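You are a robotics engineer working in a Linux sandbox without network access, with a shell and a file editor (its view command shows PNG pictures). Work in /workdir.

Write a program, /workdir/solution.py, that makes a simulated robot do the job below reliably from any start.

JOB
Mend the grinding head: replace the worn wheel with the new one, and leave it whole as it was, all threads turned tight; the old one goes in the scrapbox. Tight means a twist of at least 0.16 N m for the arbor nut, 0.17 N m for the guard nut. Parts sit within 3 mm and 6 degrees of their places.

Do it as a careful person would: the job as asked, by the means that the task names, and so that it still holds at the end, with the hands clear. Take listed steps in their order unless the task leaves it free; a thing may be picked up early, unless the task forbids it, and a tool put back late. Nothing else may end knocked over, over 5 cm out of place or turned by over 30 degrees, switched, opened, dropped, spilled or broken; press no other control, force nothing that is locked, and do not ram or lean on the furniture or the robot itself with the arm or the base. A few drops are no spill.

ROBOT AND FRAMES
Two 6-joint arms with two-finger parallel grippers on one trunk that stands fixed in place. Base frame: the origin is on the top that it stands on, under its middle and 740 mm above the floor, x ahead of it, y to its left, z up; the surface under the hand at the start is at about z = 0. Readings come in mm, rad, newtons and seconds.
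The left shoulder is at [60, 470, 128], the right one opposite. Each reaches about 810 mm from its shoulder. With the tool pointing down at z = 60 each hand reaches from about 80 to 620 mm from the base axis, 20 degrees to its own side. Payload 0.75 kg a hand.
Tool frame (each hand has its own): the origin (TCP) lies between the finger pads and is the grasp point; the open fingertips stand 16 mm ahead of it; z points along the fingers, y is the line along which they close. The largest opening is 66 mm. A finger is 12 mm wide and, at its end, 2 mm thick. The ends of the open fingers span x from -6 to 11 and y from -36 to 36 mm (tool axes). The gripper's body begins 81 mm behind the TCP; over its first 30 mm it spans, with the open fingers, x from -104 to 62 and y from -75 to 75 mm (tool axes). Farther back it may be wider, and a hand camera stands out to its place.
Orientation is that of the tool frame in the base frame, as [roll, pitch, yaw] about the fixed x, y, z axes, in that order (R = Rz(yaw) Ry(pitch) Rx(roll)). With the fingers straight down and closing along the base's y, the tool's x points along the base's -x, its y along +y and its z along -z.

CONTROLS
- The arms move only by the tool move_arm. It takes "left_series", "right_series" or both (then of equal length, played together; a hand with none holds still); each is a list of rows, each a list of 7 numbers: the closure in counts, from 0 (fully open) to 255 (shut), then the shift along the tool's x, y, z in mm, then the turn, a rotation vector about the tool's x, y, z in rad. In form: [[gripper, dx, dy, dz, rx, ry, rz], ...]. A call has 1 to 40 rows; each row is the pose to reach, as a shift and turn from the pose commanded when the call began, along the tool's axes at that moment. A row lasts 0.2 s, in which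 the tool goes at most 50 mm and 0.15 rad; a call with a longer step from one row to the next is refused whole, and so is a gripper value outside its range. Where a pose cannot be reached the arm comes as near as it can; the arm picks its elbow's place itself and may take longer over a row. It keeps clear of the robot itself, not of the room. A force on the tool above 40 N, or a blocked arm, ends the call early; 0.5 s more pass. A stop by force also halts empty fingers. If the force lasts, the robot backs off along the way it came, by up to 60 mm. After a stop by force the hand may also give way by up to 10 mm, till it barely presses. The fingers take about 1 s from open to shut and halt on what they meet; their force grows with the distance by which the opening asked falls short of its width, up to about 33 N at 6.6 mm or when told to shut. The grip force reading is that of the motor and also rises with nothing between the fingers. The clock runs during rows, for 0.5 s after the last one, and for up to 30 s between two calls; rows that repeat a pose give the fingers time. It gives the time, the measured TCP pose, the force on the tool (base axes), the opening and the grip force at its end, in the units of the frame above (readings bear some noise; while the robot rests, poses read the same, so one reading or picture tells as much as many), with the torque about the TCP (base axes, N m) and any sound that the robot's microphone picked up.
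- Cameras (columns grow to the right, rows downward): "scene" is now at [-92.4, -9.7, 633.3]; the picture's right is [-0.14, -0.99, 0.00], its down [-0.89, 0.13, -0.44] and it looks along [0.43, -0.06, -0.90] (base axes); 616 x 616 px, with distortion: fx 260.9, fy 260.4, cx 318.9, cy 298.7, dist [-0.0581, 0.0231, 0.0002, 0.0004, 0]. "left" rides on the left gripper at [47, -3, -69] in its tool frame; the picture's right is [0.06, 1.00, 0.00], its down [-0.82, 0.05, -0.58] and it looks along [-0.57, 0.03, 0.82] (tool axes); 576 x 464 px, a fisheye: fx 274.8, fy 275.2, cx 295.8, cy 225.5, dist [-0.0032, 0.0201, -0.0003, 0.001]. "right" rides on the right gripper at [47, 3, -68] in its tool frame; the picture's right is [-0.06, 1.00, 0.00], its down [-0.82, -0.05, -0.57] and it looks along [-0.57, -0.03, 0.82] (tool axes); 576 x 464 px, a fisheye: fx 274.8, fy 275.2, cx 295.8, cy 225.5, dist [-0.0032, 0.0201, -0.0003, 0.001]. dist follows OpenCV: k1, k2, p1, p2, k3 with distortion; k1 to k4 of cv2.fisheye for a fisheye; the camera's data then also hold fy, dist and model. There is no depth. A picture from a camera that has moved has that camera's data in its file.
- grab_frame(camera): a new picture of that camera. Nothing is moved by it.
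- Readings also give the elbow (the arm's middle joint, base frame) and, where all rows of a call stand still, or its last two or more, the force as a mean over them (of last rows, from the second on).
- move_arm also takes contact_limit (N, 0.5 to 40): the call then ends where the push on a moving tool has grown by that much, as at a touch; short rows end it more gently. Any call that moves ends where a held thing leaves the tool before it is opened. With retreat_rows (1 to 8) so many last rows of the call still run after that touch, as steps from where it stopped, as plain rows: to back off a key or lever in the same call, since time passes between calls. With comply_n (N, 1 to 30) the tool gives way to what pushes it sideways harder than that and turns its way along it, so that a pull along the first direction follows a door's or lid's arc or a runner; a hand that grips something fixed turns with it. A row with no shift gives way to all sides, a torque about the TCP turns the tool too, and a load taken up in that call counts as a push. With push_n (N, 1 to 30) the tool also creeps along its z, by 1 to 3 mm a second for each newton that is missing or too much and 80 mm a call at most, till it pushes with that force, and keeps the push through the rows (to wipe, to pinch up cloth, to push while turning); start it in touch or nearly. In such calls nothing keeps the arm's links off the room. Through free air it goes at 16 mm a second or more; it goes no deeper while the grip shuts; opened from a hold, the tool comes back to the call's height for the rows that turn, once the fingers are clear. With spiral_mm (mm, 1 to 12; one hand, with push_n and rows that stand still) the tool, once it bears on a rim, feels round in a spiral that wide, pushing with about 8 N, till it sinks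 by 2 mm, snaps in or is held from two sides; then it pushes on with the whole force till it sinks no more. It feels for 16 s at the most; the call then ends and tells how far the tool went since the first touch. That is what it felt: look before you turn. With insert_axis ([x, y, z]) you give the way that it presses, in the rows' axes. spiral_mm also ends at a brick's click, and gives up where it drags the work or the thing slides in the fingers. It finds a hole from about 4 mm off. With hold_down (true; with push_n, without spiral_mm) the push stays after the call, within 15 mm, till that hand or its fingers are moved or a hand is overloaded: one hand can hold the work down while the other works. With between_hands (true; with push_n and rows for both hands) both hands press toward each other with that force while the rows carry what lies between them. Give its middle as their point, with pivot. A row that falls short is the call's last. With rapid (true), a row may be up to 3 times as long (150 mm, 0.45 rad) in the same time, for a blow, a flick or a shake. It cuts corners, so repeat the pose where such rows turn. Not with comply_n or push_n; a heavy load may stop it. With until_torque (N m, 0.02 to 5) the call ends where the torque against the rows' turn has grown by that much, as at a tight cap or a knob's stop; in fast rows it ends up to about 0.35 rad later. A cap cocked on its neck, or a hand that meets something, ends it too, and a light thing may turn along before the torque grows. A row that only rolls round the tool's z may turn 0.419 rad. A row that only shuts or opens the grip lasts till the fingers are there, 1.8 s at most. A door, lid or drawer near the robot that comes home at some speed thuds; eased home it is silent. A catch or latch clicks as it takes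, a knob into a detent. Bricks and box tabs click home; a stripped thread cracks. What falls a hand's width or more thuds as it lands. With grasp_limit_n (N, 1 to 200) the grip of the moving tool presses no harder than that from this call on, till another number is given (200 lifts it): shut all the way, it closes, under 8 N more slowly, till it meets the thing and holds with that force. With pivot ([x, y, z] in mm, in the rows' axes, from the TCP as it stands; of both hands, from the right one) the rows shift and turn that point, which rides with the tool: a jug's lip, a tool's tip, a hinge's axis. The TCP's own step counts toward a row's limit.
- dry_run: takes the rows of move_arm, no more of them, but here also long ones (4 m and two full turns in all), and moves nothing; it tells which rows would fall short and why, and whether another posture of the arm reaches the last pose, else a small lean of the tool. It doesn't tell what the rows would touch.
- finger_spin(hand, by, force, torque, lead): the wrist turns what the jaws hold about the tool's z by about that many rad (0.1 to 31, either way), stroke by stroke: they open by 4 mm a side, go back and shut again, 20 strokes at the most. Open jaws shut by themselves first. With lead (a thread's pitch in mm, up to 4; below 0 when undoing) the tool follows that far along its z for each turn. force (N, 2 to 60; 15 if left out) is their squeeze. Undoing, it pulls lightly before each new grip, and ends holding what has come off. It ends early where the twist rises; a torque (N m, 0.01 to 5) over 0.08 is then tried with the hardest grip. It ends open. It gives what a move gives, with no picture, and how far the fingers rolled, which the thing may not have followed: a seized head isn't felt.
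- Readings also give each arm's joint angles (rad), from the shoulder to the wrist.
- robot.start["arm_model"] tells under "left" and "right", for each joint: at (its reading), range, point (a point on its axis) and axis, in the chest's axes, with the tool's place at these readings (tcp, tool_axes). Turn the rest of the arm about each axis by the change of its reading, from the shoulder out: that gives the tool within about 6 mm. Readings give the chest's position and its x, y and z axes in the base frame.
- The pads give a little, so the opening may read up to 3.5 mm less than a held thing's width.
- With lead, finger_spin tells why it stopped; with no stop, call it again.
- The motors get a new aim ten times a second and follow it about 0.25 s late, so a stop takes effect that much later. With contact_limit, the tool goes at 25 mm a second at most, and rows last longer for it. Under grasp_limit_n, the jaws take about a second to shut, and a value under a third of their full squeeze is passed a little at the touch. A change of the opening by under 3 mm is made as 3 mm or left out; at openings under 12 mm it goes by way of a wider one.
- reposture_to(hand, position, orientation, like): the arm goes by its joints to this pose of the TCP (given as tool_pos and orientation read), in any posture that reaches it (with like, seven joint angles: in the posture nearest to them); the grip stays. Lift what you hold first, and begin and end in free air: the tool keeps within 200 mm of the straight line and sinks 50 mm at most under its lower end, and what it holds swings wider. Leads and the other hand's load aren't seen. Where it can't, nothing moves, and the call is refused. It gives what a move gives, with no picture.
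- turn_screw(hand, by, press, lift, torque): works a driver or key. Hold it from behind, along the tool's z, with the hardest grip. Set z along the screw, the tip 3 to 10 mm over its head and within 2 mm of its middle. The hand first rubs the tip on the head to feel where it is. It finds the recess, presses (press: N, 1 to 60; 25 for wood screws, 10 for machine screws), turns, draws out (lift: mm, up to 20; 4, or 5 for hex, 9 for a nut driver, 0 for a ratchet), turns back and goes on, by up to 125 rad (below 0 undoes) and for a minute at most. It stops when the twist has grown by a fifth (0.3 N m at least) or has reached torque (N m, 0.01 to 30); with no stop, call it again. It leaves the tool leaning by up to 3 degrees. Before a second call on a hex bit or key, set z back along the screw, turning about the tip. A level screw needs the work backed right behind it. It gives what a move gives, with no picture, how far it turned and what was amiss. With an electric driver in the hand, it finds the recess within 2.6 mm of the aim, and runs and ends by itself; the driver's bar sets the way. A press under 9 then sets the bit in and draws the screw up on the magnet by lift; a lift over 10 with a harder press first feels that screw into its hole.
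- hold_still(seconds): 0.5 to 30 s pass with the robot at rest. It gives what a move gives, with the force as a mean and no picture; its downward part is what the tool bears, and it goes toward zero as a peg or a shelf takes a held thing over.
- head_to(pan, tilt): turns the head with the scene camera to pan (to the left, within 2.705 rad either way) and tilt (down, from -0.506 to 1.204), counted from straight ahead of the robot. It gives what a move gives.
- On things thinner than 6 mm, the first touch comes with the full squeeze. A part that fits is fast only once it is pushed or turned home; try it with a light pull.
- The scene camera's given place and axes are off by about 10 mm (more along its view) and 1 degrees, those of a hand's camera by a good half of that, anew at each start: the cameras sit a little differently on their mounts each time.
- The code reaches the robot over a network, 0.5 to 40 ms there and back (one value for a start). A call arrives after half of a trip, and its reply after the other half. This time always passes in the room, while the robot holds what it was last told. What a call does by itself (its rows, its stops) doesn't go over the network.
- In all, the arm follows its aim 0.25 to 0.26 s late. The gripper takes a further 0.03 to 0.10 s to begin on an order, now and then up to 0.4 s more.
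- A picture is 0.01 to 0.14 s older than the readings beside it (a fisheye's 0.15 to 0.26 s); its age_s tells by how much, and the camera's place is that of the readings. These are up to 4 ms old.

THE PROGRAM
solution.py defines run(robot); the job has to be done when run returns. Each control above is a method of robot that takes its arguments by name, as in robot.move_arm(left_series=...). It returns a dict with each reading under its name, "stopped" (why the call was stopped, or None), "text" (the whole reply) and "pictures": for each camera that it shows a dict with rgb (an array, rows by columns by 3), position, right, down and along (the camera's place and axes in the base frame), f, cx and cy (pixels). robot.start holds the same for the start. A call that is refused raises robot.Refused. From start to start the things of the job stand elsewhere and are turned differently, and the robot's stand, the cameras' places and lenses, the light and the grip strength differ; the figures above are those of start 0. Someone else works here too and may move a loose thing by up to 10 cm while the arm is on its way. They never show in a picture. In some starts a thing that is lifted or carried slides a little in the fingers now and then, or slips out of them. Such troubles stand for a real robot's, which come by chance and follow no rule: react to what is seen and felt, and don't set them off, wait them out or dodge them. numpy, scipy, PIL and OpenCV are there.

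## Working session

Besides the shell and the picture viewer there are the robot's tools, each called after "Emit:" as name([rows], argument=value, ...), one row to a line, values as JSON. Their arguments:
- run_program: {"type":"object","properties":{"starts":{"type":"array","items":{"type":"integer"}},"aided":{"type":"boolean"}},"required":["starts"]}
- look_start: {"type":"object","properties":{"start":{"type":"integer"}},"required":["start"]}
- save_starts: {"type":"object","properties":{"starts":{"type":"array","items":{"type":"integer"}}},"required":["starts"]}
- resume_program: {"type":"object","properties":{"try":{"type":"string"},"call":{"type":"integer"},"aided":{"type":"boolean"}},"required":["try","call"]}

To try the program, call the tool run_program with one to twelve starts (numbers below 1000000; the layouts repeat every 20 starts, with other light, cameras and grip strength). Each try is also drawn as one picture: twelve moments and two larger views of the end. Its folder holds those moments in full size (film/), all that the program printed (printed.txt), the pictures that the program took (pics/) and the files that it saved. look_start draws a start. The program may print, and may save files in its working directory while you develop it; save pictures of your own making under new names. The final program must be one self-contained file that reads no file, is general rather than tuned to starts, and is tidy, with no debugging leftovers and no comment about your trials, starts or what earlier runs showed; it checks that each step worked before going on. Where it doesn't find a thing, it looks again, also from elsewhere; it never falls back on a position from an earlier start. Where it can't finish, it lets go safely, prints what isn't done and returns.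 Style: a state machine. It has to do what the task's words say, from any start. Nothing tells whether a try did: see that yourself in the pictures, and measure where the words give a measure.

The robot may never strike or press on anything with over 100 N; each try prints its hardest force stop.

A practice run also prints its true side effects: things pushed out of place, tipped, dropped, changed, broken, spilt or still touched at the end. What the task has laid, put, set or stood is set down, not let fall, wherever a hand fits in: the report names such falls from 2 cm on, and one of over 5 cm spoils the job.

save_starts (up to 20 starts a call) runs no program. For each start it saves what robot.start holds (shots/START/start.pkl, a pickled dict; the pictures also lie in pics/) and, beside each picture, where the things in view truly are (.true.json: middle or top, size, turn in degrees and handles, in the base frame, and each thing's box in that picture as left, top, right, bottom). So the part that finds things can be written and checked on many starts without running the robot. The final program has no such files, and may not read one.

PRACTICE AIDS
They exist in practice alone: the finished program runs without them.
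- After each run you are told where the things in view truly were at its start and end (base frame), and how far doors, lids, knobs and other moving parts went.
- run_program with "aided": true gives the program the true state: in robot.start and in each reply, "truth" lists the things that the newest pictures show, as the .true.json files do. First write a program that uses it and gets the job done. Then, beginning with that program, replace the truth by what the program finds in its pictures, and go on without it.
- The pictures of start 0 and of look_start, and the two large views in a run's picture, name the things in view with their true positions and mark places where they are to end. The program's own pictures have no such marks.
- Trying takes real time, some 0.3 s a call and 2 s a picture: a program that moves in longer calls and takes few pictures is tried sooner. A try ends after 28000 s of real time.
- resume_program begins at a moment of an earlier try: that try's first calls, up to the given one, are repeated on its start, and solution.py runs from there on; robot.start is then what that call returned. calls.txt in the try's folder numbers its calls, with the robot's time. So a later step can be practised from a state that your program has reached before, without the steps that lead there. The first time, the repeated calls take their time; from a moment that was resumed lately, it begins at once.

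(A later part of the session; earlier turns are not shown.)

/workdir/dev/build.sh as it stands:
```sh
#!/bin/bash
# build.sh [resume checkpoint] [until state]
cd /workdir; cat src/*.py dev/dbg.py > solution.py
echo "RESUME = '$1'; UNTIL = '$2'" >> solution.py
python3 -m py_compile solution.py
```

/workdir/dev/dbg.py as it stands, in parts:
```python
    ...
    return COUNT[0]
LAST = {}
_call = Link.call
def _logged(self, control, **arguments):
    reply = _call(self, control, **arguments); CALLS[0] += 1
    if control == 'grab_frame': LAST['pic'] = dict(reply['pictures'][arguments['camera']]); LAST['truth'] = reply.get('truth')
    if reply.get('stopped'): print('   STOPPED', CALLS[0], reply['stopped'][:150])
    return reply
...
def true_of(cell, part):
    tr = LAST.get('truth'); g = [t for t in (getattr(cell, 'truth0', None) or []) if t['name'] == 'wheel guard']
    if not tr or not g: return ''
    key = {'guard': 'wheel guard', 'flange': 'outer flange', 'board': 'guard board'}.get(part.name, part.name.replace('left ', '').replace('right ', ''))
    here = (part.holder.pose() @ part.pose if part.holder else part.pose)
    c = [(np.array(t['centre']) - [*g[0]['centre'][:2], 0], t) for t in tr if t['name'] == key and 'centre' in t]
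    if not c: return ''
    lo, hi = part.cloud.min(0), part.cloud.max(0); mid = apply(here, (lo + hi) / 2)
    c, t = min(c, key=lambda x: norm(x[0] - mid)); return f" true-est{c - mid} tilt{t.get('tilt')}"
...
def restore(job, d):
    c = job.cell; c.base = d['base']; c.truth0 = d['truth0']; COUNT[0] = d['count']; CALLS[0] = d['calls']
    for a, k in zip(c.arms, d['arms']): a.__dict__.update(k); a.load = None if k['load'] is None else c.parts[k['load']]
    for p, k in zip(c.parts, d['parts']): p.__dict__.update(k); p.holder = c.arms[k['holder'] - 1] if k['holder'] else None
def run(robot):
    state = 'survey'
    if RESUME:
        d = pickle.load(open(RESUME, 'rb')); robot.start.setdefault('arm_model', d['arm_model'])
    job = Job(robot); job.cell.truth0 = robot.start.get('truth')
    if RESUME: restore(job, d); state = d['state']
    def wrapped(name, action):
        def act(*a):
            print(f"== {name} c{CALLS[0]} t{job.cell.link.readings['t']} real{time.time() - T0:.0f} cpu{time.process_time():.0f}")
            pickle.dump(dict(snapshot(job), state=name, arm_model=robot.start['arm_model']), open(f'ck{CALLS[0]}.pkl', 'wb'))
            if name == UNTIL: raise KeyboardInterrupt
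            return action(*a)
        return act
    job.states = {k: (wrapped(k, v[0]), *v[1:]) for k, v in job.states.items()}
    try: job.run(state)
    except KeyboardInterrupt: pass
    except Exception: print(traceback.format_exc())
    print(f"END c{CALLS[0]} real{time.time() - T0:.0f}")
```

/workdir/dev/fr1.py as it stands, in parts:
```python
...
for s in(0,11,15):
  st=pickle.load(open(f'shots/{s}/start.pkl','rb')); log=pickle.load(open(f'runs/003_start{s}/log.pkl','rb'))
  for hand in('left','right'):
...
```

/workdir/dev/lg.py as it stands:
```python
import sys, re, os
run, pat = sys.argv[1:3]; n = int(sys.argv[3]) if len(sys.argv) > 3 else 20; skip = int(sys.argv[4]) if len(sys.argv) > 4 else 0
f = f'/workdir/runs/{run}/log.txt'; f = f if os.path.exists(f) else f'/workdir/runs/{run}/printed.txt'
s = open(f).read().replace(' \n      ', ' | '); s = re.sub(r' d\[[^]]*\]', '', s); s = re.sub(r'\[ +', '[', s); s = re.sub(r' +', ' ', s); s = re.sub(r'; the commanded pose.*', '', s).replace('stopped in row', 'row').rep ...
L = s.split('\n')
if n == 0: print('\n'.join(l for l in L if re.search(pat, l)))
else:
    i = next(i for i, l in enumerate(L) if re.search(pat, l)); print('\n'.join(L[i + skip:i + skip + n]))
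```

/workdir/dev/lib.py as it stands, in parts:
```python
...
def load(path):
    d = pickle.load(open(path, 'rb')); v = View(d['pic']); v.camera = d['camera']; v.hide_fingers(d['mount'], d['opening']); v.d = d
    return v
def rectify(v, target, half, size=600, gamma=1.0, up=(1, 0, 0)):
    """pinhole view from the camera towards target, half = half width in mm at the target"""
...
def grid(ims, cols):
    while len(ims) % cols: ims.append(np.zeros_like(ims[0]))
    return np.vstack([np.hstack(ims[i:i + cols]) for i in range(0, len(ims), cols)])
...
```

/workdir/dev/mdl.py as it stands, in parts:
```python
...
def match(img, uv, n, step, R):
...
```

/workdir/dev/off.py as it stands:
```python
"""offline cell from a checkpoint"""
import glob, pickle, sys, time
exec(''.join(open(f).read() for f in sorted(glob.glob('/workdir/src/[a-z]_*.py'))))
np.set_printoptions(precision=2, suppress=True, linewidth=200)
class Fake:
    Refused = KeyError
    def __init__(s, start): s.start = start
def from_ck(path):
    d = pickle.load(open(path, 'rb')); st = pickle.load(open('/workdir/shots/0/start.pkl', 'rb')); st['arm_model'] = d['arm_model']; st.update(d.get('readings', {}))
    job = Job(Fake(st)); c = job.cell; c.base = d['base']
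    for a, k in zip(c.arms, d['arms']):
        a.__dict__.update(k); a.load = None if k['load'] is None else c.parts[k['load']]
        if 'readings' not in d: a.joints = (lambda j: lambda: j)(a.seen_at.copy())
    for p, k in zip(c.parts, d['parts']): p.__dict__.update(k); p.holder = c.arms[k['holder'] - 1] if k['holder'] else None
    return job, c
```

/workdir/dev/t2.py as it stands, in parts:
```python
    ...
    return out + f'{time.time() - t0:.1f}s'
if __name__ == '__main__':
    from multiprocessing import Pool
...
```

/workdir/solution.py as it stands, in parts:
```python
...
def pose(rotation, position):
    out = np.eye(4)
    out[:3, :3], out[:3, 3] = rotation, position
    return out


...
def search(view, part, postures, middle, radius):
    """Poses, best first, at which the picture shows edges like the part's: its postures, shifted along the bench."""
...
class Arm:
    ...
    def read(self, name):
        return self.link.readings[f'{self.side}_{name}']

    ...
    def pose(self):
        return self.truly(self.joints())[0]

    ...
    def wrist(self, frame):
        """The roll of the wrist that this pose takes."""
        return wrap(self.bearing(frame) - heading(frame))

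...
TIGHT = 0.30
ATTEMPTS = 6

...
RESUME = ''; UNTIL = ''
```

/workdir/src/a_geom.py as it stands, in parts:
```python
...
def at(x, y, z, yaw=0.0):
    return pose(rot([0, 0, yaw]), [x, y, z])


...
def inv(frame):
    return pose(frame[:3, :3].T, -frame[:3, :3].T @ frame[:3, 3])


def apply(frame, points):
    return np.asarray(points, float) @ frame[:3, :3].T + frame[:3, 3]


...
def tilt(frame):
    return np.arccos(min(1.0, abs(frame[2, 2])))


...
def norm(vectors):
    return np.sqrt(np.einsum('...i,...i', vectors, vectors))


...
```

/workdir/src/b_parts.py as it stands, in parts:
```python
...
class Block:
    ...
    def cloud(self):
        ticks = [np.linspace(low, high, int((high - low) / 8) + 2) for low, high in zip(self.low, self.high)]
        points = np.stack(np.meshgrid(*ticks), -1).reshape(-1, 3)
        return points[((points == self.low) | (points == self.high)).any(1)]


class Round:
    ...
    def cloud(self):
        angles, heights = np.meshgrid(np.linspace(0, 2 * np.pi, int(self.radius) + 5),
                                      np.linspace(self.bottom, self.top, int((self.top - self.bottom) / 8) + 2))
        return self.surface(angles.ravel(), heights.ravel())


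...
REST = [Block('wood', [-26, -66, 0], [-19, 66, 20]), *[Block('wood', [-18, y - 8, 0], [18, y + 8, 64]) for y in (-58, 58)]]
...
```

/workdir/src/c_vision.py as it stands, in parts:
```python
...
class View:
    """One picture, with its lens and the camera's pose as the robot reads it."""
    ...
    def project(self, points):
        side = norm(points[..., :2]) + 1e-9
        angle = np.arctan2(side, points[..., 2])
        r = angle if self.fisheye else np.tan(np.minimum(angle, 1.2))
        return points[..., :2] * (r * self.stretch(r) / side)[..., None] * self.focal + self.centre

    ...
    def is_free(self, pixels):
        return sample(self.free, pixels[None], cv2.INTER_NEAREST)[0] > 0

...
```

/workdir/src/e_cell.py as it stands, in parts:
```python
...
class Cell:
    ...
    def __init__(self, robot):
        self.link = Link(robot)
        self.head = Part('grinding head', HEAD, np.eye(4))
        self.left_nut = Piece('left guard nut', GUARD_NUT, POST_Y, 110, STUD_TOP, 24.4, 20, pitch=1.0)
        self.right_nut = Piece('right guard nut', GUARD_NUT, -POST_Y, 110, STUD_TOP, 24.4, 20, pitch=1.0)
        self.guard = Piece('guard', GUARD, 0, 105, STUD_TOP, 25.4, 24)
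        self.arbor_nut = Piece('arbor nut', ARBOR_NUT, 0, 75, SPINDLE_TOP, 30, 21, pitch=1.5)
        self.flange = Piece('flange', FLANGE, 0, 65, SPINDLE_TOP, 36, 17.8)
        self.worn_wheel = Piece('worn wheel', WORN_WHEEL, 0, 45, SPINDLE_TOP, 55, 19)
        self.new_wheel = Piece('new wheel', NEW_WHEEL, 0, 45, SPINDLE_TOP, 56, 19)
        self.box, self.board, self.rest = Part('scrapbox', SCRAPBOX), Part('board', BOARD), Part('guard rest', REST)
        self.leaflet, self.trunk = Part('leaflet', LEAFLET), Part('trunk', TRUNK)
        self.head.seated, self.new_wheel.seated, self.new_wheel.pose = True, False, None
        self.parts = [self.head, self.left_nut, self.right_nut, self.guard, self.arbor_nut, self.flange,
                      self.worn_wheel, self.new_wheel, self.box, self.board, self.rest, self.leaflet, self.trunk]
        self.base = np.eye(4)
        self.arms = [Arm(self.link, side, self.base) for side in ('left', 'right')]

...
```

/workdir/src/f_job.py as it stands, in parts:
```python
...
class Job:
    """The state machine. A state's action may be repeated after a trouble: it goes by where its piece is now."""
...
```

View /workdir/view/a.png

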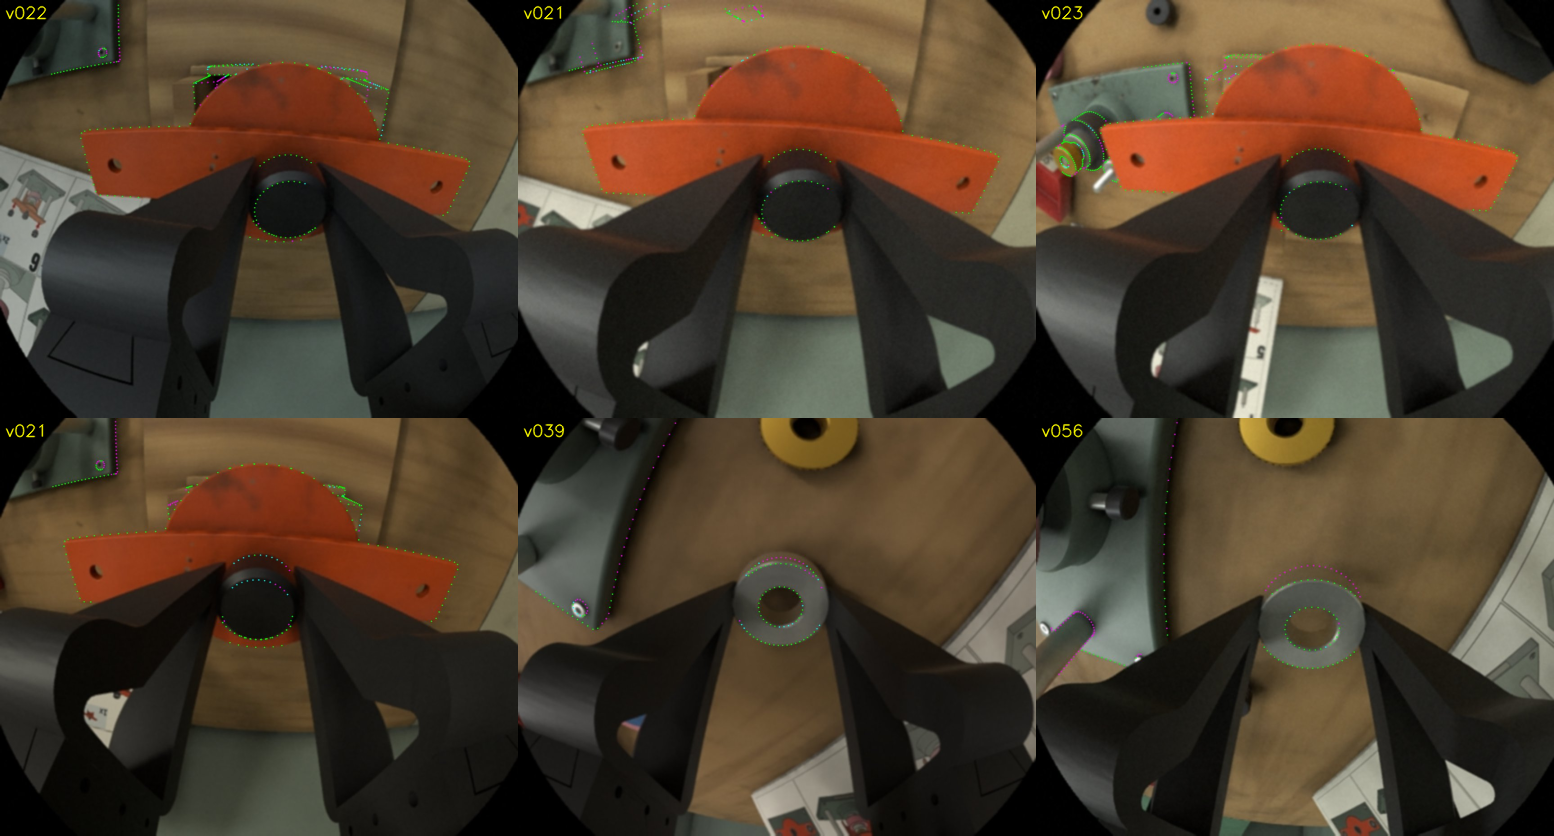

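```bash
cd /workdir; cat > dev/slides.py <<'E'
import sys; sys.path.insert(0,'dev')
from off import *
np.set_printoptions(precision=1)
c=Job(Fake(pickle.load(open('shots/0/start.pkl','rb')))).cell; P={p.name:p for p in c.parts}
def key(n): return {'guard':'wheel guard','flange':'outer flange','board':'guard board'}.get(n,n.replace('left ','').replace('right ',''))
def true_centre(d,name,near):
    g=[t for t in d['truth0'] if t['name']=='wheel guard'][0]['centre']
    cs=[(np.array(t['centre'])-[*g[:2],0],t) for t in d['truth'] or [] if t['name']==key(name) and 'centre' in t]
    return min(cs,key=lambda x:norm(x[0]-near)) if cs else (None,None)
if __name__=='__main__':
  for run in sorted(glob.glob(f'runs/{sys.argv[1]}_*')):
    last=None; seq=[]; first={}; out=[]
    def flush():
        if len(seq)>1:
            a=np.array(seq); dd=a-a[0]
            if np.abs(dd[:,:3]).max()>2.2 or np.abs(dd[:,3]).max()>2.5: out.append(f"{last}: "+' '.join(f'({x:.0f},{z:.0f},{t:.0f}°)' for x,y,z,t in a[:7]))
        seq.clear()
    for f in sorted(glob.glob(run+'/v*.pkl')):
        d=pickle.load(open(f,'rb'))
        if d['held']!=last: flush(); last=d['held']
        if last:
            p=P[last]; mid=(p.cloud.min(0)+p.cloud.max(0))/2; q,t=true_centre(d,last,d['tool'][:3,3])
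            if q is not None: seq.append([*apply(inv(d['tool']),q),abs(t['tilt']-np.degrees(tilt(d['tool'])))])
        for n in ('new wheel','scrapbox','guard rest'):
            q,t=true_centre(d,n,0)
            if q is not None and n!=last and n not in d['seated']:
                if n in first and norm(q-first[n])>6 and not (n=='new wheel' and 'w' in first): out.append(f'{n} moved {q-first[n]} at {f[-8:]}')
                first[n]=q
            if last=='new wheel': first['w']=1
    flush(); print(run[5:],*out,sep='\n   ')
E
python3 dev/slides.py 012
```

```text
012_start0
012_start1
   left guard nut: (1,18,1°) (0,18,1°) (0,18,0°) (-0,19,1°)
012_start10
   arbor nut: (1,2,0°) (1,2,1°) (1,2,1°) (1,2,2°) (1,1,2°) (1,1,1°) (1,1,2°)
012_start11
   guard: (3,37,1°) (3,37,1°) (2,38,1°) (2,38,1°) (2,38,1°) (1,41,13°) (1,40,15°)
012_start15
   flange: (2,13,0°) (2,14,0°) (3,15,0°) (3,14,1°) (3,15,6°) (3,14,6°) (3,14,6°)
012_start2
012_start3
   worn wheel: (2,8,0°) (3,8,0°) (2,11,1°) (1,11,1°) (2,11,1°)
012_start4
012_start5
012_start6
   left guard nut: (1,12,1°) (2,17,0°) (1,17,0°)
   right guard nut: (0,16,0°) (-0,18,1°) (-1,19,1°)
   guard: (3,39,0°) (3,39,0°) (2,40,1°) (5,41,0°) (5,42,5°) (5,43,5°) (5,42,5°)
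012_start7
012_start8
   new wheel: (2,9,0°) (1,10,0°) (2,12,0°) (2,12,0°) (1,11,0°) (2,11,0°)
```

```bash
cd /workdir; cat > dev/t6.py <<'E'
import sys; sys.path.insert(0,'dev')
from lib import *
ims=[]
for s in (0,1,2,3,4,5,6,7,8,10,11,15):
    v=load(f'runs/012_start{s}/v001.pkl')
    im,proj,ray=rectify(v,[80,250,30],125,300,0.8,up=(0,0,1)); cv2.putText(im,str(s),(5,15),0,0.5,(0,255,255),1); ims.append(im)
ims=ims[:0]
for s in (0,1,2,3,4,5,6,7,8,10,11,15):
    st=pickle.load(open(f'shots/{s}/start.pkl','rb')); import json
    f=sorted(glob.glob(f'runs/012_start{s}/pics/00[5-9]_scene.png'))[0]; j=json.load(open(f[:-3]+'json')); j['rgb']=cv2.imread(f)[...,::-1].copy()
    v=View(j); v.d={'pic':j}; h={5:(255,-35),11:(255,15),15:(205,15)}.get(s,(255,65))
    im,proj,ray=rectify(v,[h[0]+60,h[1]+250,20],150,300,0.8,up=(0,0,1)); cv2.putText(im,str(s),(5,15),0,0.5,(0,255,255),1); ims.append(im)
cv2.imwrite('view/a.png',grid(ims,4))
E
python3 dev/t6.py
```

```text
(no output)
```

View /workdir/view/a.png

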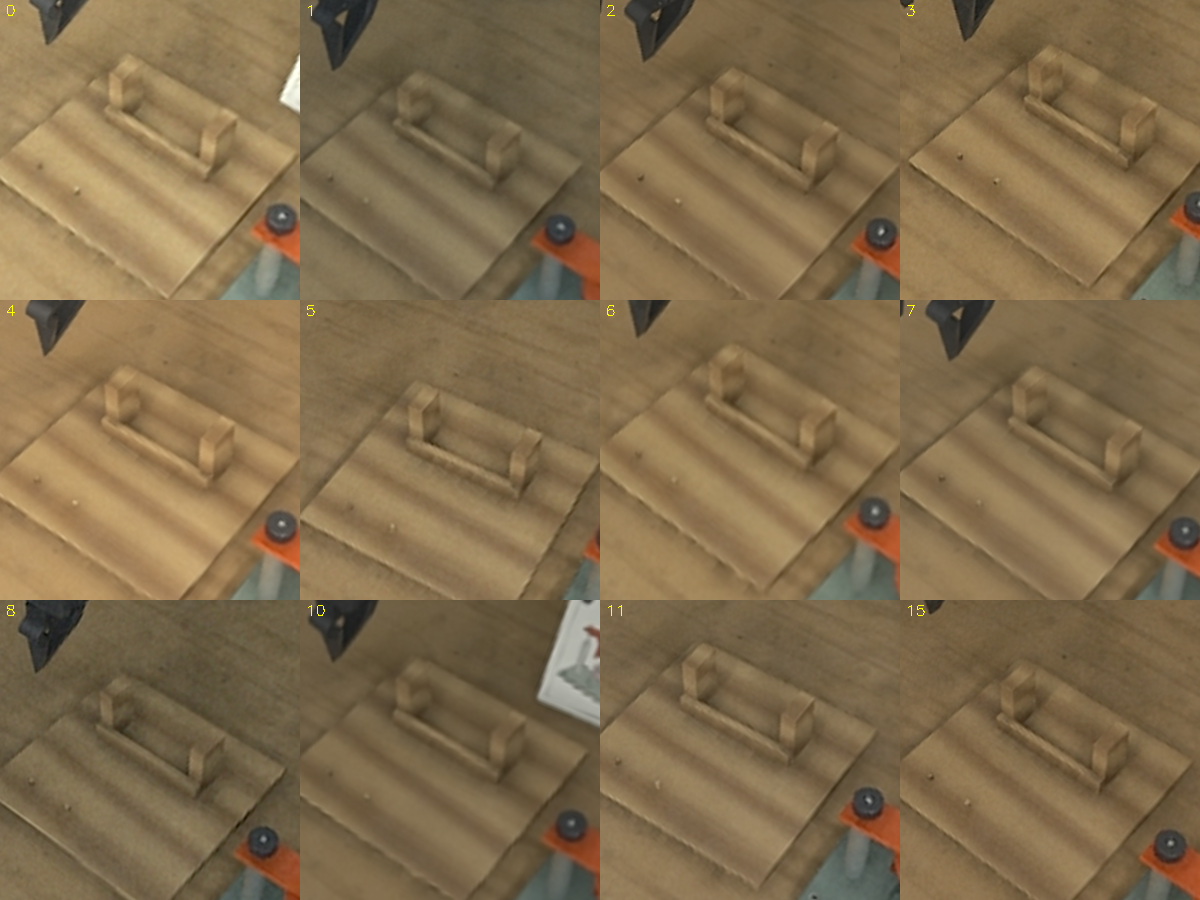

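```bash
cd /workdir; cat > dev/t6.py <<'E'
import sys; sys.path.insert(0,'dev')
from lib import *
ims=[]
for s in (0,1,2,3,4,5,6,7,8,10,11,15):
    best=[]
    for f in sorted(glob.glob(f'runs/012_start{s}/v00*.pkl')):
        v=load(f)
        if v.d['side']!='left': continue
        pts=apply(inv(v.camera)@at(90,250,10),np.vstack([b.cloud() for b in REST])); px=v.project(pts)
        best.append((v.is_free(px).mean()-0.1*norm(px.mean(0)-v.centre)/280,f))
    v=load(max(best)[1])
    im,proj,ray=rectify(v,[90,250,40],110,300,0.8,up=(0,0,1)); cv2.putText(im,f'{s} {max(best)[1][-7:-4]} {max(best)[0]:.2f}',(5,15),0,0.5,(0,255,255),1); ims.append(im)
cv2.imwrite('view/a.png',grid(ims,4))
E
python3 dev/t6.py
```

```text
(no output)
```

View /workdir/view/a.png

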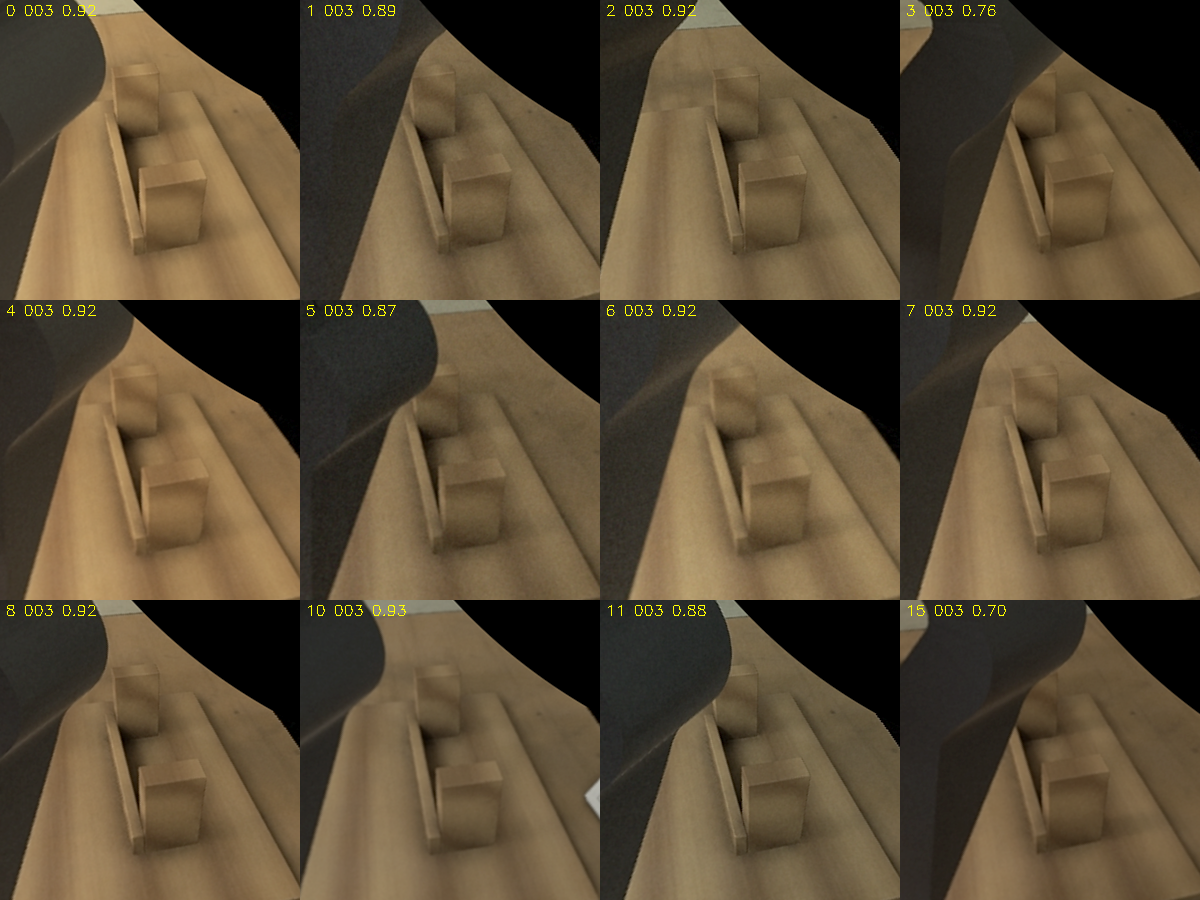

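```bash
cd /workdir; python3 - <<'E'
def sub(f,a,b,n=1):
    s=open(f).read(); assert a in s,(f,a); open(f,'w').write(s.replace(a,b,n))
f='dev/dbg.py'
sub(f,"LAST = {}\n","""LAST = {}
import builtins, glob, os, re
def print(*a, **k):
    builtins.print(*a, file=open('log.txt', 'a')); builtins.print(*a, file=open('steps.txt', 'a'))
    if re.match(r'[A-Za-z]', str(a[0])): builtins.print(' '.join(map(str, a))[:150 if 'Trace' not in str(a[0]) else 900])
""")
sub(f,"    if reply.get('stopped'): print(","""    if control != 'grab_frame' and JOB:
        for a in JOB[0].cell.arms:
            rows = arguments.get(a.side + '_series')
            if rows or arguments.get('hand') == a.side:
                T = a.pose(); extra = {k: v for k, v in arguments.items() if 'series' not in k}
                builtins.print(f"    c{CALLS[0]} t{reply['t']} {len(rows or [])}r {np.round(rows[-1], 2).tolist() if rows else control} {extra or ''} -> {a.side[0].upper()}{T[:3, 3]} w{a.wrist(T):.2f} tilt{np.degrees(tilt(T)):.1f} F{a.read('contact_force')} M{a.read('torque')[2]} o{a.read('opening')} g{a.read('gripper_force')}", reply.get('sound') or '', file=open('steps.txt', 'a'))
                if not rows or re.search('sound|hear|click|thud|crack', reply['text']): builtins.print('      TEXT', reply['text'].replace('\\n', '; '), file=open('steps.txt', 'a'))
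    if reply.get('stopped'): print(""")
sub(f,"""    if RESUME:
        d = pickle.load(open(RESUME, 'rb')); robot.start.setdefault('arm_model', d['arm_model'])
    job = Job(robot); job.cell.truth0 = robot.start.get('truth')
    if RESUME: restore(job, d); state = d['state']""","""    resumed = robot.start['t'] > 0
    if resumed:
        cks = [pickle.load(open(f, 'rb')) for f in glob.glob(f'/workdir/runs/{RESUME}*/ck*.pkl')]
        d = min(cks, key=lambda d: sum(norm(np.array(d['readings'][k]) - robot.start[k]) for k in ('left_tool_pos', 'right_tool_pos')) + 0.1 * abs(d['readings']['t'] - robot.start['t']))
        robot.start.setdefault('arm_model', d['arm_model'])
    job = Job(robot); job.cell.truth0 = robot.start.get('truth'); JOB.append(job)
    if resumed: restore(job, d); state = d['state']""")
sub(f,"if name == UNTIL: raise","if name in UNTIL.split(','): raise")
sub('dev/lg.py',"f = f'/workdir/runs/{run}/log.txt'","f = f'/workdir/runs/{run}/' + ('steps.txt' if os.environ.get('S') else 'log.txt')")
E
dev/build.sh 012 "guard off,flange off"; sed -i "s/ATTEMPTS = 6/ATTEMPTS = 1/" solution.py
```

```text
(no output)
```

Emit:
resume_program(try="012_start1", call=67, aided=true)

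```text
start 1: the program ran to its end; ended at 284 s after 50 calls; force stops 0; side effects: none; picture: runs/013_start1/film.png
truly, at the start (base frame, mm): wheel guard middle [255.0, 65.0, 90.0], turned -90.0 degrees; new wheel middle [145.0, -85.0, 10.0], turned -84.0 degrees; guard nut middle [255.0, 139.0, 118.0], turned -90.0 degrees; guard nut middle [255.0, -9.0, 118.0], turned -90.0 degrees; worn wheel middle [255.0, 65.0, 55.0], turned -90.0 degrees; scrapbox top [181.0, -243.0, 4.0], turned -78.0 degrees; guard rest middle [341.0, 315.0, 42.0], turned -90.0 degrees; guard board middle [305.0, 315.0, 9.0], turned -90.0 degrees; scrapbox middle [181.0, -243.0, 18.0], turned -78.0 degrees; wheel change leaflet middle [567.0, -19.0, 133.0], turned -89.0 degrees
truly, at the end (base frame, mm): wheel guard middle [255.0, 65.0, 90.0], turned -90.0 degrees; new wheel middle [145.0, -85.0, 10.0], turned -84.0 degrees; guard nut middle [243.0, 241.0, 19.0], turned -180.0 degrees; guard nut middle [348.0, -60.0, 9.0], turned 99.0 degrees; worn wheel middle [255.0, 65.0, 55.0], turned -90.0 degrees; scrapbox top [181.0, -243.0, 4.0], turned -78.0 degrees; wheel change leaflet middle [567.0, -19.0, 133.0], turned -89.0 degrees; guard rest middle [341.0, 315.0, 42.0], turned -90.0 degrees; guard board middle [305.0, 315.0, 9.0], turned -90.0 degrees; scrapbox middle [181.0, -243.0, 18.0], turned -78.0 degrees
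END c117 real255
```

```bash
cd /workdir; S=1 python3 dev/lg.py 013_start1 "look13" 32 | sed -E 's/ t[0-9.]+ / /' | cut -c1-150; sed -n 76,104p runs/012_start1/calls.txt | awk '{printf "%s:%s ", $1, $2}'; ls runs/012_start1/film
```

```text
 look13 c78 R[-0.1 -74.9 131.] yaw-91 tilt0.1 F[0.7, 2.7, 1.0] o39.9 anch0.88/92 | rigunu 38/59 [0 -74.1 109.9 0.7 -0.1 0.] te[0. 0.2 -0.] tilt0 
 c79 2r [99.0, 3.09, -0.08, 3.39, -0.0, 0.0, -0.01] -> R[0.1 -74.3 129.6] w2.75 tilt0.2 F[-2.0, -3.8, 0.3] M-0.01 o39.9 g0.1 
 c80 3r [255, 0, 0, 0, 0, 0, 0] -> R[-0.3 -74.1 129.6] w2.74 tilt0.1 F[-4.0, -7.7, 2.1] M0.04 o22.8 g33.0 
 c81 16r [255.0, 0.0, 0.0, -0.88, 0.0, 0.0, -5.5] -> R[-0.2 -74.1 130.3] w-2.76 tilt0.1 F[-2.0, -3.1, 9.8] M0.0 o22.8 g32.8 
 c82 16r [126.0, 0.0, 0.0, 0.0, 0.0, 0.0, 5.51] -> R[0.1 -72.8 129.7] w2.74 tilt0.3 F[-0.5, -0.9, 0.3] M0.03 o33.9 g0.1 
 c83 3r [255, 0, 0, 0, 0, 0, 0] -> R[-0.2 -72.7 129.7] w2.75 tilt0.3 F[-2.6, -5.7, 2.9] M0.01 o22.0 g32.8 
 c84 16r [255.0, 0.0, 0.0, -0.88, 0.0, 0.0, -5.5] -> R[0.8 -73. 130.4] w-2.75 tilt0.2 F[-1.5, -3.2, 2.3] M-0.06 o22.0 g32.5 
 c85 16r [126.0, 0.0, 0.0, 0.0, 0.0, 0.0, 5.5] -> R[0.1 -72.7 130.] w2.75 tilt0.2 F[-2.2, -4.5, -0.8] M-0.04 o33.2 g0.0 
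 c86 3r [255, 0, 0, 0, 0, 0, 0] -> R[-0.2 -72.6 130.] w2.75 tilt0.2 F[-0.1, -1.8, 3.0] M-0.02 o22.8 g32.8 
 c87 16r [255.0, 0.0, 0.0, -0.88, 0.0, 0.0, -5.5] -> R[0.8 -73. 130.8] w-2.75 tilt0.1 F[-1.4, -2.8, -0.9] M-0.01 o22.8 g33.0 
 c88 16r [126.0, 0.0, 0.0, 0.0, 0.0, 0.0, 5.5] -> R[0.7 -72.5 129.7] w2.74 tilt0.2 F[1.1, 2.5, 1.6] M-0.02 o33.9 g0.1 
 c89 3r [255, 0, 0, 0, 0, 0, 0] -> R[-0.1 -72.4 129.6] w2.74 tilt0.3 F[-1.0, -0.4, 1.6] M0.02 o22.4 g32.8 
 c90 16r [255.0, 0.0, 0.0, -0.88, 0.0, 0.0, -5.5] -> R[1. -72.8 130.3] w-2.75 tilt0.0 F[0.4, 0.6, 7.5] M0.01 o22.4 g32.7 
 c91 16r [126.0, 0.0, 0.0, 0.0, 0.0, 0.0, 5.5] -> R[0.4 -72.5 130.] w2.74 tilt0.1 F[-1.0, -2.9, -0.2] M0.03 o33.2 g0.1 
 c92 3r [255, 0, 0, 0, 0, 0, 0] -> R[-0.2 -72.4 130.] w2.75 tilt0.0 F[-1.5, -4.9, 0.4] M0.01 o22.8 g32.8 
 c93 16r [255.0, 0.0, 0.0, -0.88, 0.0, 0.0, -5.5] -> R[0.8 -73. 130.5] w-2.75 tilt0.1 F[0.4, 1.7, 2.1] M-0.03 o22.8 g33.0 
 c94 16r [126.0, 0.0, 0.0, 0.0, 0.0, 0.0, 5.5] -> R[0.8 -73. 130.2] w2.74 tilt0.1 F[0.0, -1.5, -1.7] M0.03 o33.9 g0.0 
 c95 3r [255, 0, 0, 0, 0, 0, 0] -> R[-0.1 -72.3 130.3] w2.74 tilt0.2 F[0.2, -0.1, 1.9] M-0.02 o22.4 g33.4 
 c96 16r [255.0, 0.0, 0.0, -0.88, 0.0, 0.0, -5.5] -> R[0.9 -72.8 131.1] w-2.75 tilt0.2 F[-1.2, -0.7, -0.2] M-0.05 o22.4 g33.1 
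 c97 16r [126.0, 0.0, 0.0, 0.0, 0.0, 0.0, 5.5] -> R[0.4 -72.8 130.8] w2.74 tilt0.1 F[-1.5, -3.0, -1.9] M0.02 o33.2 g0.0 
 c98 3r [255, 0, 0, 0, 0, 0, 0] -> R[0. -72.5 130.7] w2.74 tilt0.1 F[0.9, 1.9, 4.7] M0.02 o22.4 g32.7 
 c99 16r [255.0, 0.0, 0.0, -0.88, 0.0, 0.0, -5.5] -> R[0.9 -73.2 131.6] w-2.75 tilt0.2 F[-1.9, -2.0, 0.3] M-0.02 o22.4 g33.1 
 c100 16r [126.0, 0.0, 0.0, 0.0, 0.0, 0.0, 5.5] -> R[0.8 -73. 131.7] w2.74 tilt0.1 F[-2.0, -4.1, -1.1] M0.01 o33.2 g0.0 
 c101 3r [255, 0, 0, 0, 0, 0, 0] -> R[0.2 -72.4 131.7] w2.75 tilt0.1 F[2.0, 1.8, 6.9] M-0.01 o22.4 g33.1 
 c102 16r [255.0, 0.0, 0.0, -0.88, 0.0, 0.0, -5.5] -> R[0.9 -73.3 132.5] w-2.75 tilt0.3 F[-2.8, -3.8, -0.1] M-0.06 o22.4 g32.7 
 c103 3r [255.0, -0.64, 0.06, -12.96, 0.01, 0.01, -0.0] -> R[0.9 -73.4 135.6] w-2.75 tilt0.4 F[0.2, 0.2, -1.7] M-0.01 o22.4 g32.6 
 c104 3r [255.0, -0.85, -0.01, -22.7, 0.01, 0.02, 0.0] -> R[0.5 -74.1 148.8] w-2.75 tilt0.2 F[-0.2, 0.7, -3.1] M0.01 o22.4 g32.9 
 look14 c105 R[0.8 -73.9 148.4] yaw-135 tilt0.3 F[-0.2, 0.7, -3.1] o22.4 anch0.80/180 | rigunu 34/43 [-1. 0.1 15.7 -0.5 3.2 -0.] te[0.2 0 1.1] tilt0 
 c106 37r [255.0, 24.22, 106.33, 115.17, 0.04, 0.02, 2.89] -> R[92.4 -127.4 57.8] w-0.09 tilt3.6 F[0.6, 1.7, 1.7] M-0.04 o22.4 g33.0 
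 look15 c107 R[92.5 -127.6 57.6] yaw60 tilt3.7 F[0.6, 1.7, 1.7] o22.4 anch0.51/95 | rigunu 37/46 [-0.4 0.1 15.3 -0.3 4.6 -0.] te[-0.2 0.3 -0.5] tilt4 
 c108 6r [255.0, 2.48, -0.06, 33.26, 0.0, 0.0, 0.0] -> R[92.8 -127.6 24.1] w-0.09 tilt3.7 F[0.7, 1.0, 0.9] M0.02 o22.4 g33.2 
 look16 c109 R[92.7 -127.5 24.2] yaw60 tilt3.7 F[0.7, 1.0, 0.9] o22.4 anch0.51/49 | rigunu 36/46 [-0.3 0.2 15.2 0 4.7 -0.] te[-0.4 1.2 -0.2] tilt4 
76:185.7 77:185.7 78:187.4 79:191.1 80:195.5 81:196.8 82:200.5 83:204.5 84:206.2 85:209.9 86:214.3 87:215.6 88:219.3 89:223.7 90:225.0 91:228.8 92:232.8 93:234.3 94:238.1 95:242.8 96:244.2 97:247.9 98:251.8 99:253.2 100:256.9 101:258.0 102:259.0 103:259.0 104:274.6 00_0s.png
01_29s.png
02_51s.png
03_69s.png
04_87s.png
05_105s.png
06_130s.png
07_157s.png
08_187s.png
09_229s.png
10_275s.png
11_319s.png
```

```bash
cd /workdir; for s in 0 3 5 6 7 8; do echo -n "S$s: "; grep "^   twist" runs/012_start$s/printed.txt | head -22 | awk '{printf "%s:%s ", $2, $3}'; echo; done; grep -h -i -o "sound[^;]*" runs/013_start1/steps.txt | sort | uniq -c; for s in 0 3 5 6 7 8; do python3 dev/lg.py 012_start$s "lower over" 0 | tail -3 | cut -c1-190; done
```

```text
S0: 2.74:0.04 2.74:0.01 2.74:0.04 2.74:0.04 2.75:0.05 2.74:0.04 1.85:-0.22 1.91:-0.22 1.96:-0.3 2.01:-0.33 2.06:-0.33 2.11:-0.27 2.15:-0.23 2.18:-0.24 2.21:-0.23 2.26:-0.1 2.29:0.16 2.36:0.07 2.74:0.09 -2.7:-0.32 -2.64:-0.32 -2.59:-0.28 
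S3: 2.74:0.04 2.73:0.04 2.74:0.07 2.74:0.05 2.74:0.08 2.74:0.03 2.45:-0.17 2.5:-0.2 2.55:-0.23 2.6:-0.27 2.64:-0.27 2.67:-0.29 2.7:-0.23 2.7:0.01 -2.71:-0.19 -2.66:-0.3 -2.59:-0.25 -2.54:-0.29 -2.5:-0.28 -2.45:-0.32 -2.41:-0.24 -2.38:-0.25 
S5: 2.74:0.05 2.74:0.04 2.74:0.09 2.75:0.08 2.74:0.03 2.74:0.03 1.91:-0.21 1.96:-0.12 1.99:-0.29 2.03:-0.29 2.07:-0.1 2.13:-0.06 2.73:0.14 -2.74:-0.22 -2.71:-0.19 -2.69:-0.18 -2.65:-0.33 -2.59:-0.37 -2.57:-0.13 0.04:0.04 2.74:0.0 -2.71:-0.27 
S6: 2.75:0.04 2.75:-0.01 2.74:0.07 2.74:0.1 2.75:0.03 -2.47:-0.03 -2.1:-0.04 -1.86:0.0 -1.51:-0.02 -1.36:-0.03 -1.16:-0.02 -0.9:-0.05 -0.64:-0.02 -0.39:0.02 -0.11:-0.07 0.14:-0.08 0.33:-0.04 0.67:-0.03 0.9:-0.03 1.21:-0.09 1.44:-0.06 1.63:-0.02 
S7: 2.74:0.04 2.74:0.02 2.74:0.06 2.74:0.07 2.74:0.04 -2.59:-0.09 -2.29:-0.03 -2.01:-0.04 -1.65:-0.07 -1.23:-0.02 -0.85:-0.02 -0.27:-0.04 0.04:-0.07 0.22:-0.05 0.45:-0.07 0.63:-0.06 0.88:-0.06 1.15:-0.04 1.48:-0.05 1.76:-0.05 1.98:-0.06 2.26:-0.04 
S8: 2.74:-0.01 2.74:0.06 2.74:0.05 2.74:0.08 2.74:0.03 2.74:0.0 2.75:0.02 2.04:-0.17 2.1:-0.21 2.15:-0.25 2.19:-0.22 2.23:-0.28 2.28:-0.3 2.33:-0.33 2.37:-0.26 2.42:-0.29 2.56:-0.02 2.55:0.01 2.75:-0.01 -2.72:-0.25 -2.68:-0.23 -2.63:-0.19 
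 lower over 1.2 108.0:-2 102.9:-1 99.2:-0 96.5:-0 93.1:0 89.9:3 85.7:2 83.1:0 80.0:1 76.2:1 72.6:0 69.2:1 65.8:2 63.9:1 63.4:10 63.4:6 L[0.9 -1.3 63.4] yaw-50 tilt1.0 F[2.4, 1.4, 6.2] o54.2
 lower over 1.8 105.4:-0 103.3:2 100.3:1 96.4:0 91.2:1 87.1:0 85.8:0 82.6:1 82.1:7 82.0:10 L[-2. -2.2 82.] yaw-130 tilt2.8 F[0.5, -0.9, 10.3] o34.2
 lower over -0.5 109.9:-0 106.8:0 104.8:7 104.8:9 L[1.3 -2.3 104.8] yaw-61 tilt0.5 F[-0.9, 0.2, 8.7] o28.5
 lower over 1.1 107.5:1 101.6:-1 96.6:1 94.1:1 88.6:1 83.3:2 78.6:-0 73.6:2 68.1:1 63.3:14 63.3:9 L[1.5 -1.8 63.3] yaw-50 tilt1.1 F[0.7, 0.2, 9.4] o54.6
 lower over 2.3 104.0:1 98.2:-1 95.4:-1 93.1:1 90.4:2 89.2:4 82.7:7 82.5:7 L[-1.8 -2.2 82.5] yaw-130 tilt2.8 F[0.2, 0.1, 6.6] o35.0
 lower over 0.4 112.2:0 110.2:3 105.7:11 105.6:12 L[0.6 -1.1 105.6] yaw-70 tilt3.1 F[-0.5, 0.2, 11.7] o29.0
 lower over 1.2 110.2:0 107.9:2 104.1:2 101.6:1 98.9:0 94.8:0 92.5:1 89.2:0 84.3:1 81.3:-0 78.1:1 74.9:1 71.7:1 68.5:0 65.4:1 64.6:12 64.6:1 R[0.9 1.6 64.6] yaw50 tilt1.1 F[-2.2, -2.4, 1.3] 
 lower over 2.5 105.9:-0 102.2:1 99.5:1 93.1:-0 89.6:0 85.5:1 85.1:7 85.0:4 R[0.6 0.9 85.] yaw60 tilt4.3 F[-1.4, -1.3, 4.1] o34.2
 lower over 0.7 107.6:1 106.1:9 106.1:8 R[-0.1 0.5 106.1] yaw60 tilt3.1 F[0.5, 2.8, 8.5] o29.0
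 lower over 2.5 104.9:3 100.2:2 97.0:1 92.2:2 89.2:1 85.9:3 84.8:1 82.4:3 82.2:15 82.3:6 L[0.4 -2. 82.3] yaw-59 tilt4.2 F[-0.4, 1.0, 5.9] o35.0
 lower over 2.4 107.4:-0 104.5:0 98.9:0 95.7:-1 92.8:-1 88.2:4 83.3:2 82.4:4 82.3:9 82.3:3 L[0.1 -2.3 82.3] yaw-59 tilt4.4 F[-0.5, 2.7, 2.8] o35.0
 lower over -0.8 113.3:-0 110.4:1 108.3:2 106.9:1 105.8:3 105.7:5 105.8:1 L[0.6 -0.7 105.8] yaw-40 tilt0.5 F[-1.5, 3.8, 1.1] o28.2
 lower over 0.6 104.6:-2 102.5:0 102.7:0 97.4:-0 96.6:-0 92.0:-1 90.0:0 88.0:1 81.5:2 79.0:-1 75.1:-2 73.9:0 68.8:-2 65.5:-1 64.6:-1 64.0:-2 61.7:7 61.7:7 R[0.9 1.6 61.7] yaw50 tilt0.7 F[1.3
 lower over 0.8 106.3:1 103.5:1 98.4:2 93.6:1 91.1:1 86.5:1 82.5:2 82.4:14 82.3:8 L[1.8 -1.2 82.3] yaw-50 tilt0.3 F[-0.5, -0.4, 8.0] o35.0
 lower over -0.3 111.3:2 107.6:1 105.4:7 105.4:7 L[1.3 -0.1 105.4] yaw-0 tilt0.5 F[0.2, -1.7, 6.9] o29.0
 lower over 1.1 109.0:0 101.0:1 96.7:-1 93.3:2 91.3:3 87.9:1 84.4:1 80.9:0 76.3:1 72.8:1 67.9:-0 65.7:8 65.6:8 L[1.2 -1.7 65.6] yaw-50 tilt0.7 F[1.0, -1.7, 8.4] o54.2
 lower over 1.3 103.0:1 96.4:1 89.7:1 84.1:1 82.5:3 82.4:4 82.2:6 81.8:11 81.9:3 L[-1.4 -2.7 81.9] yaw-129 tilt1.5 F[-2.4, 4.3, 3.3] o35.0
 lower over 1.4 112.8:0 107.7:1 107.8:8 107.8:2 L[-0.1 -0.3 107.8] yaw-141 tilt2.0 F[1.5, -3.6, 2.4] o28.6
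```

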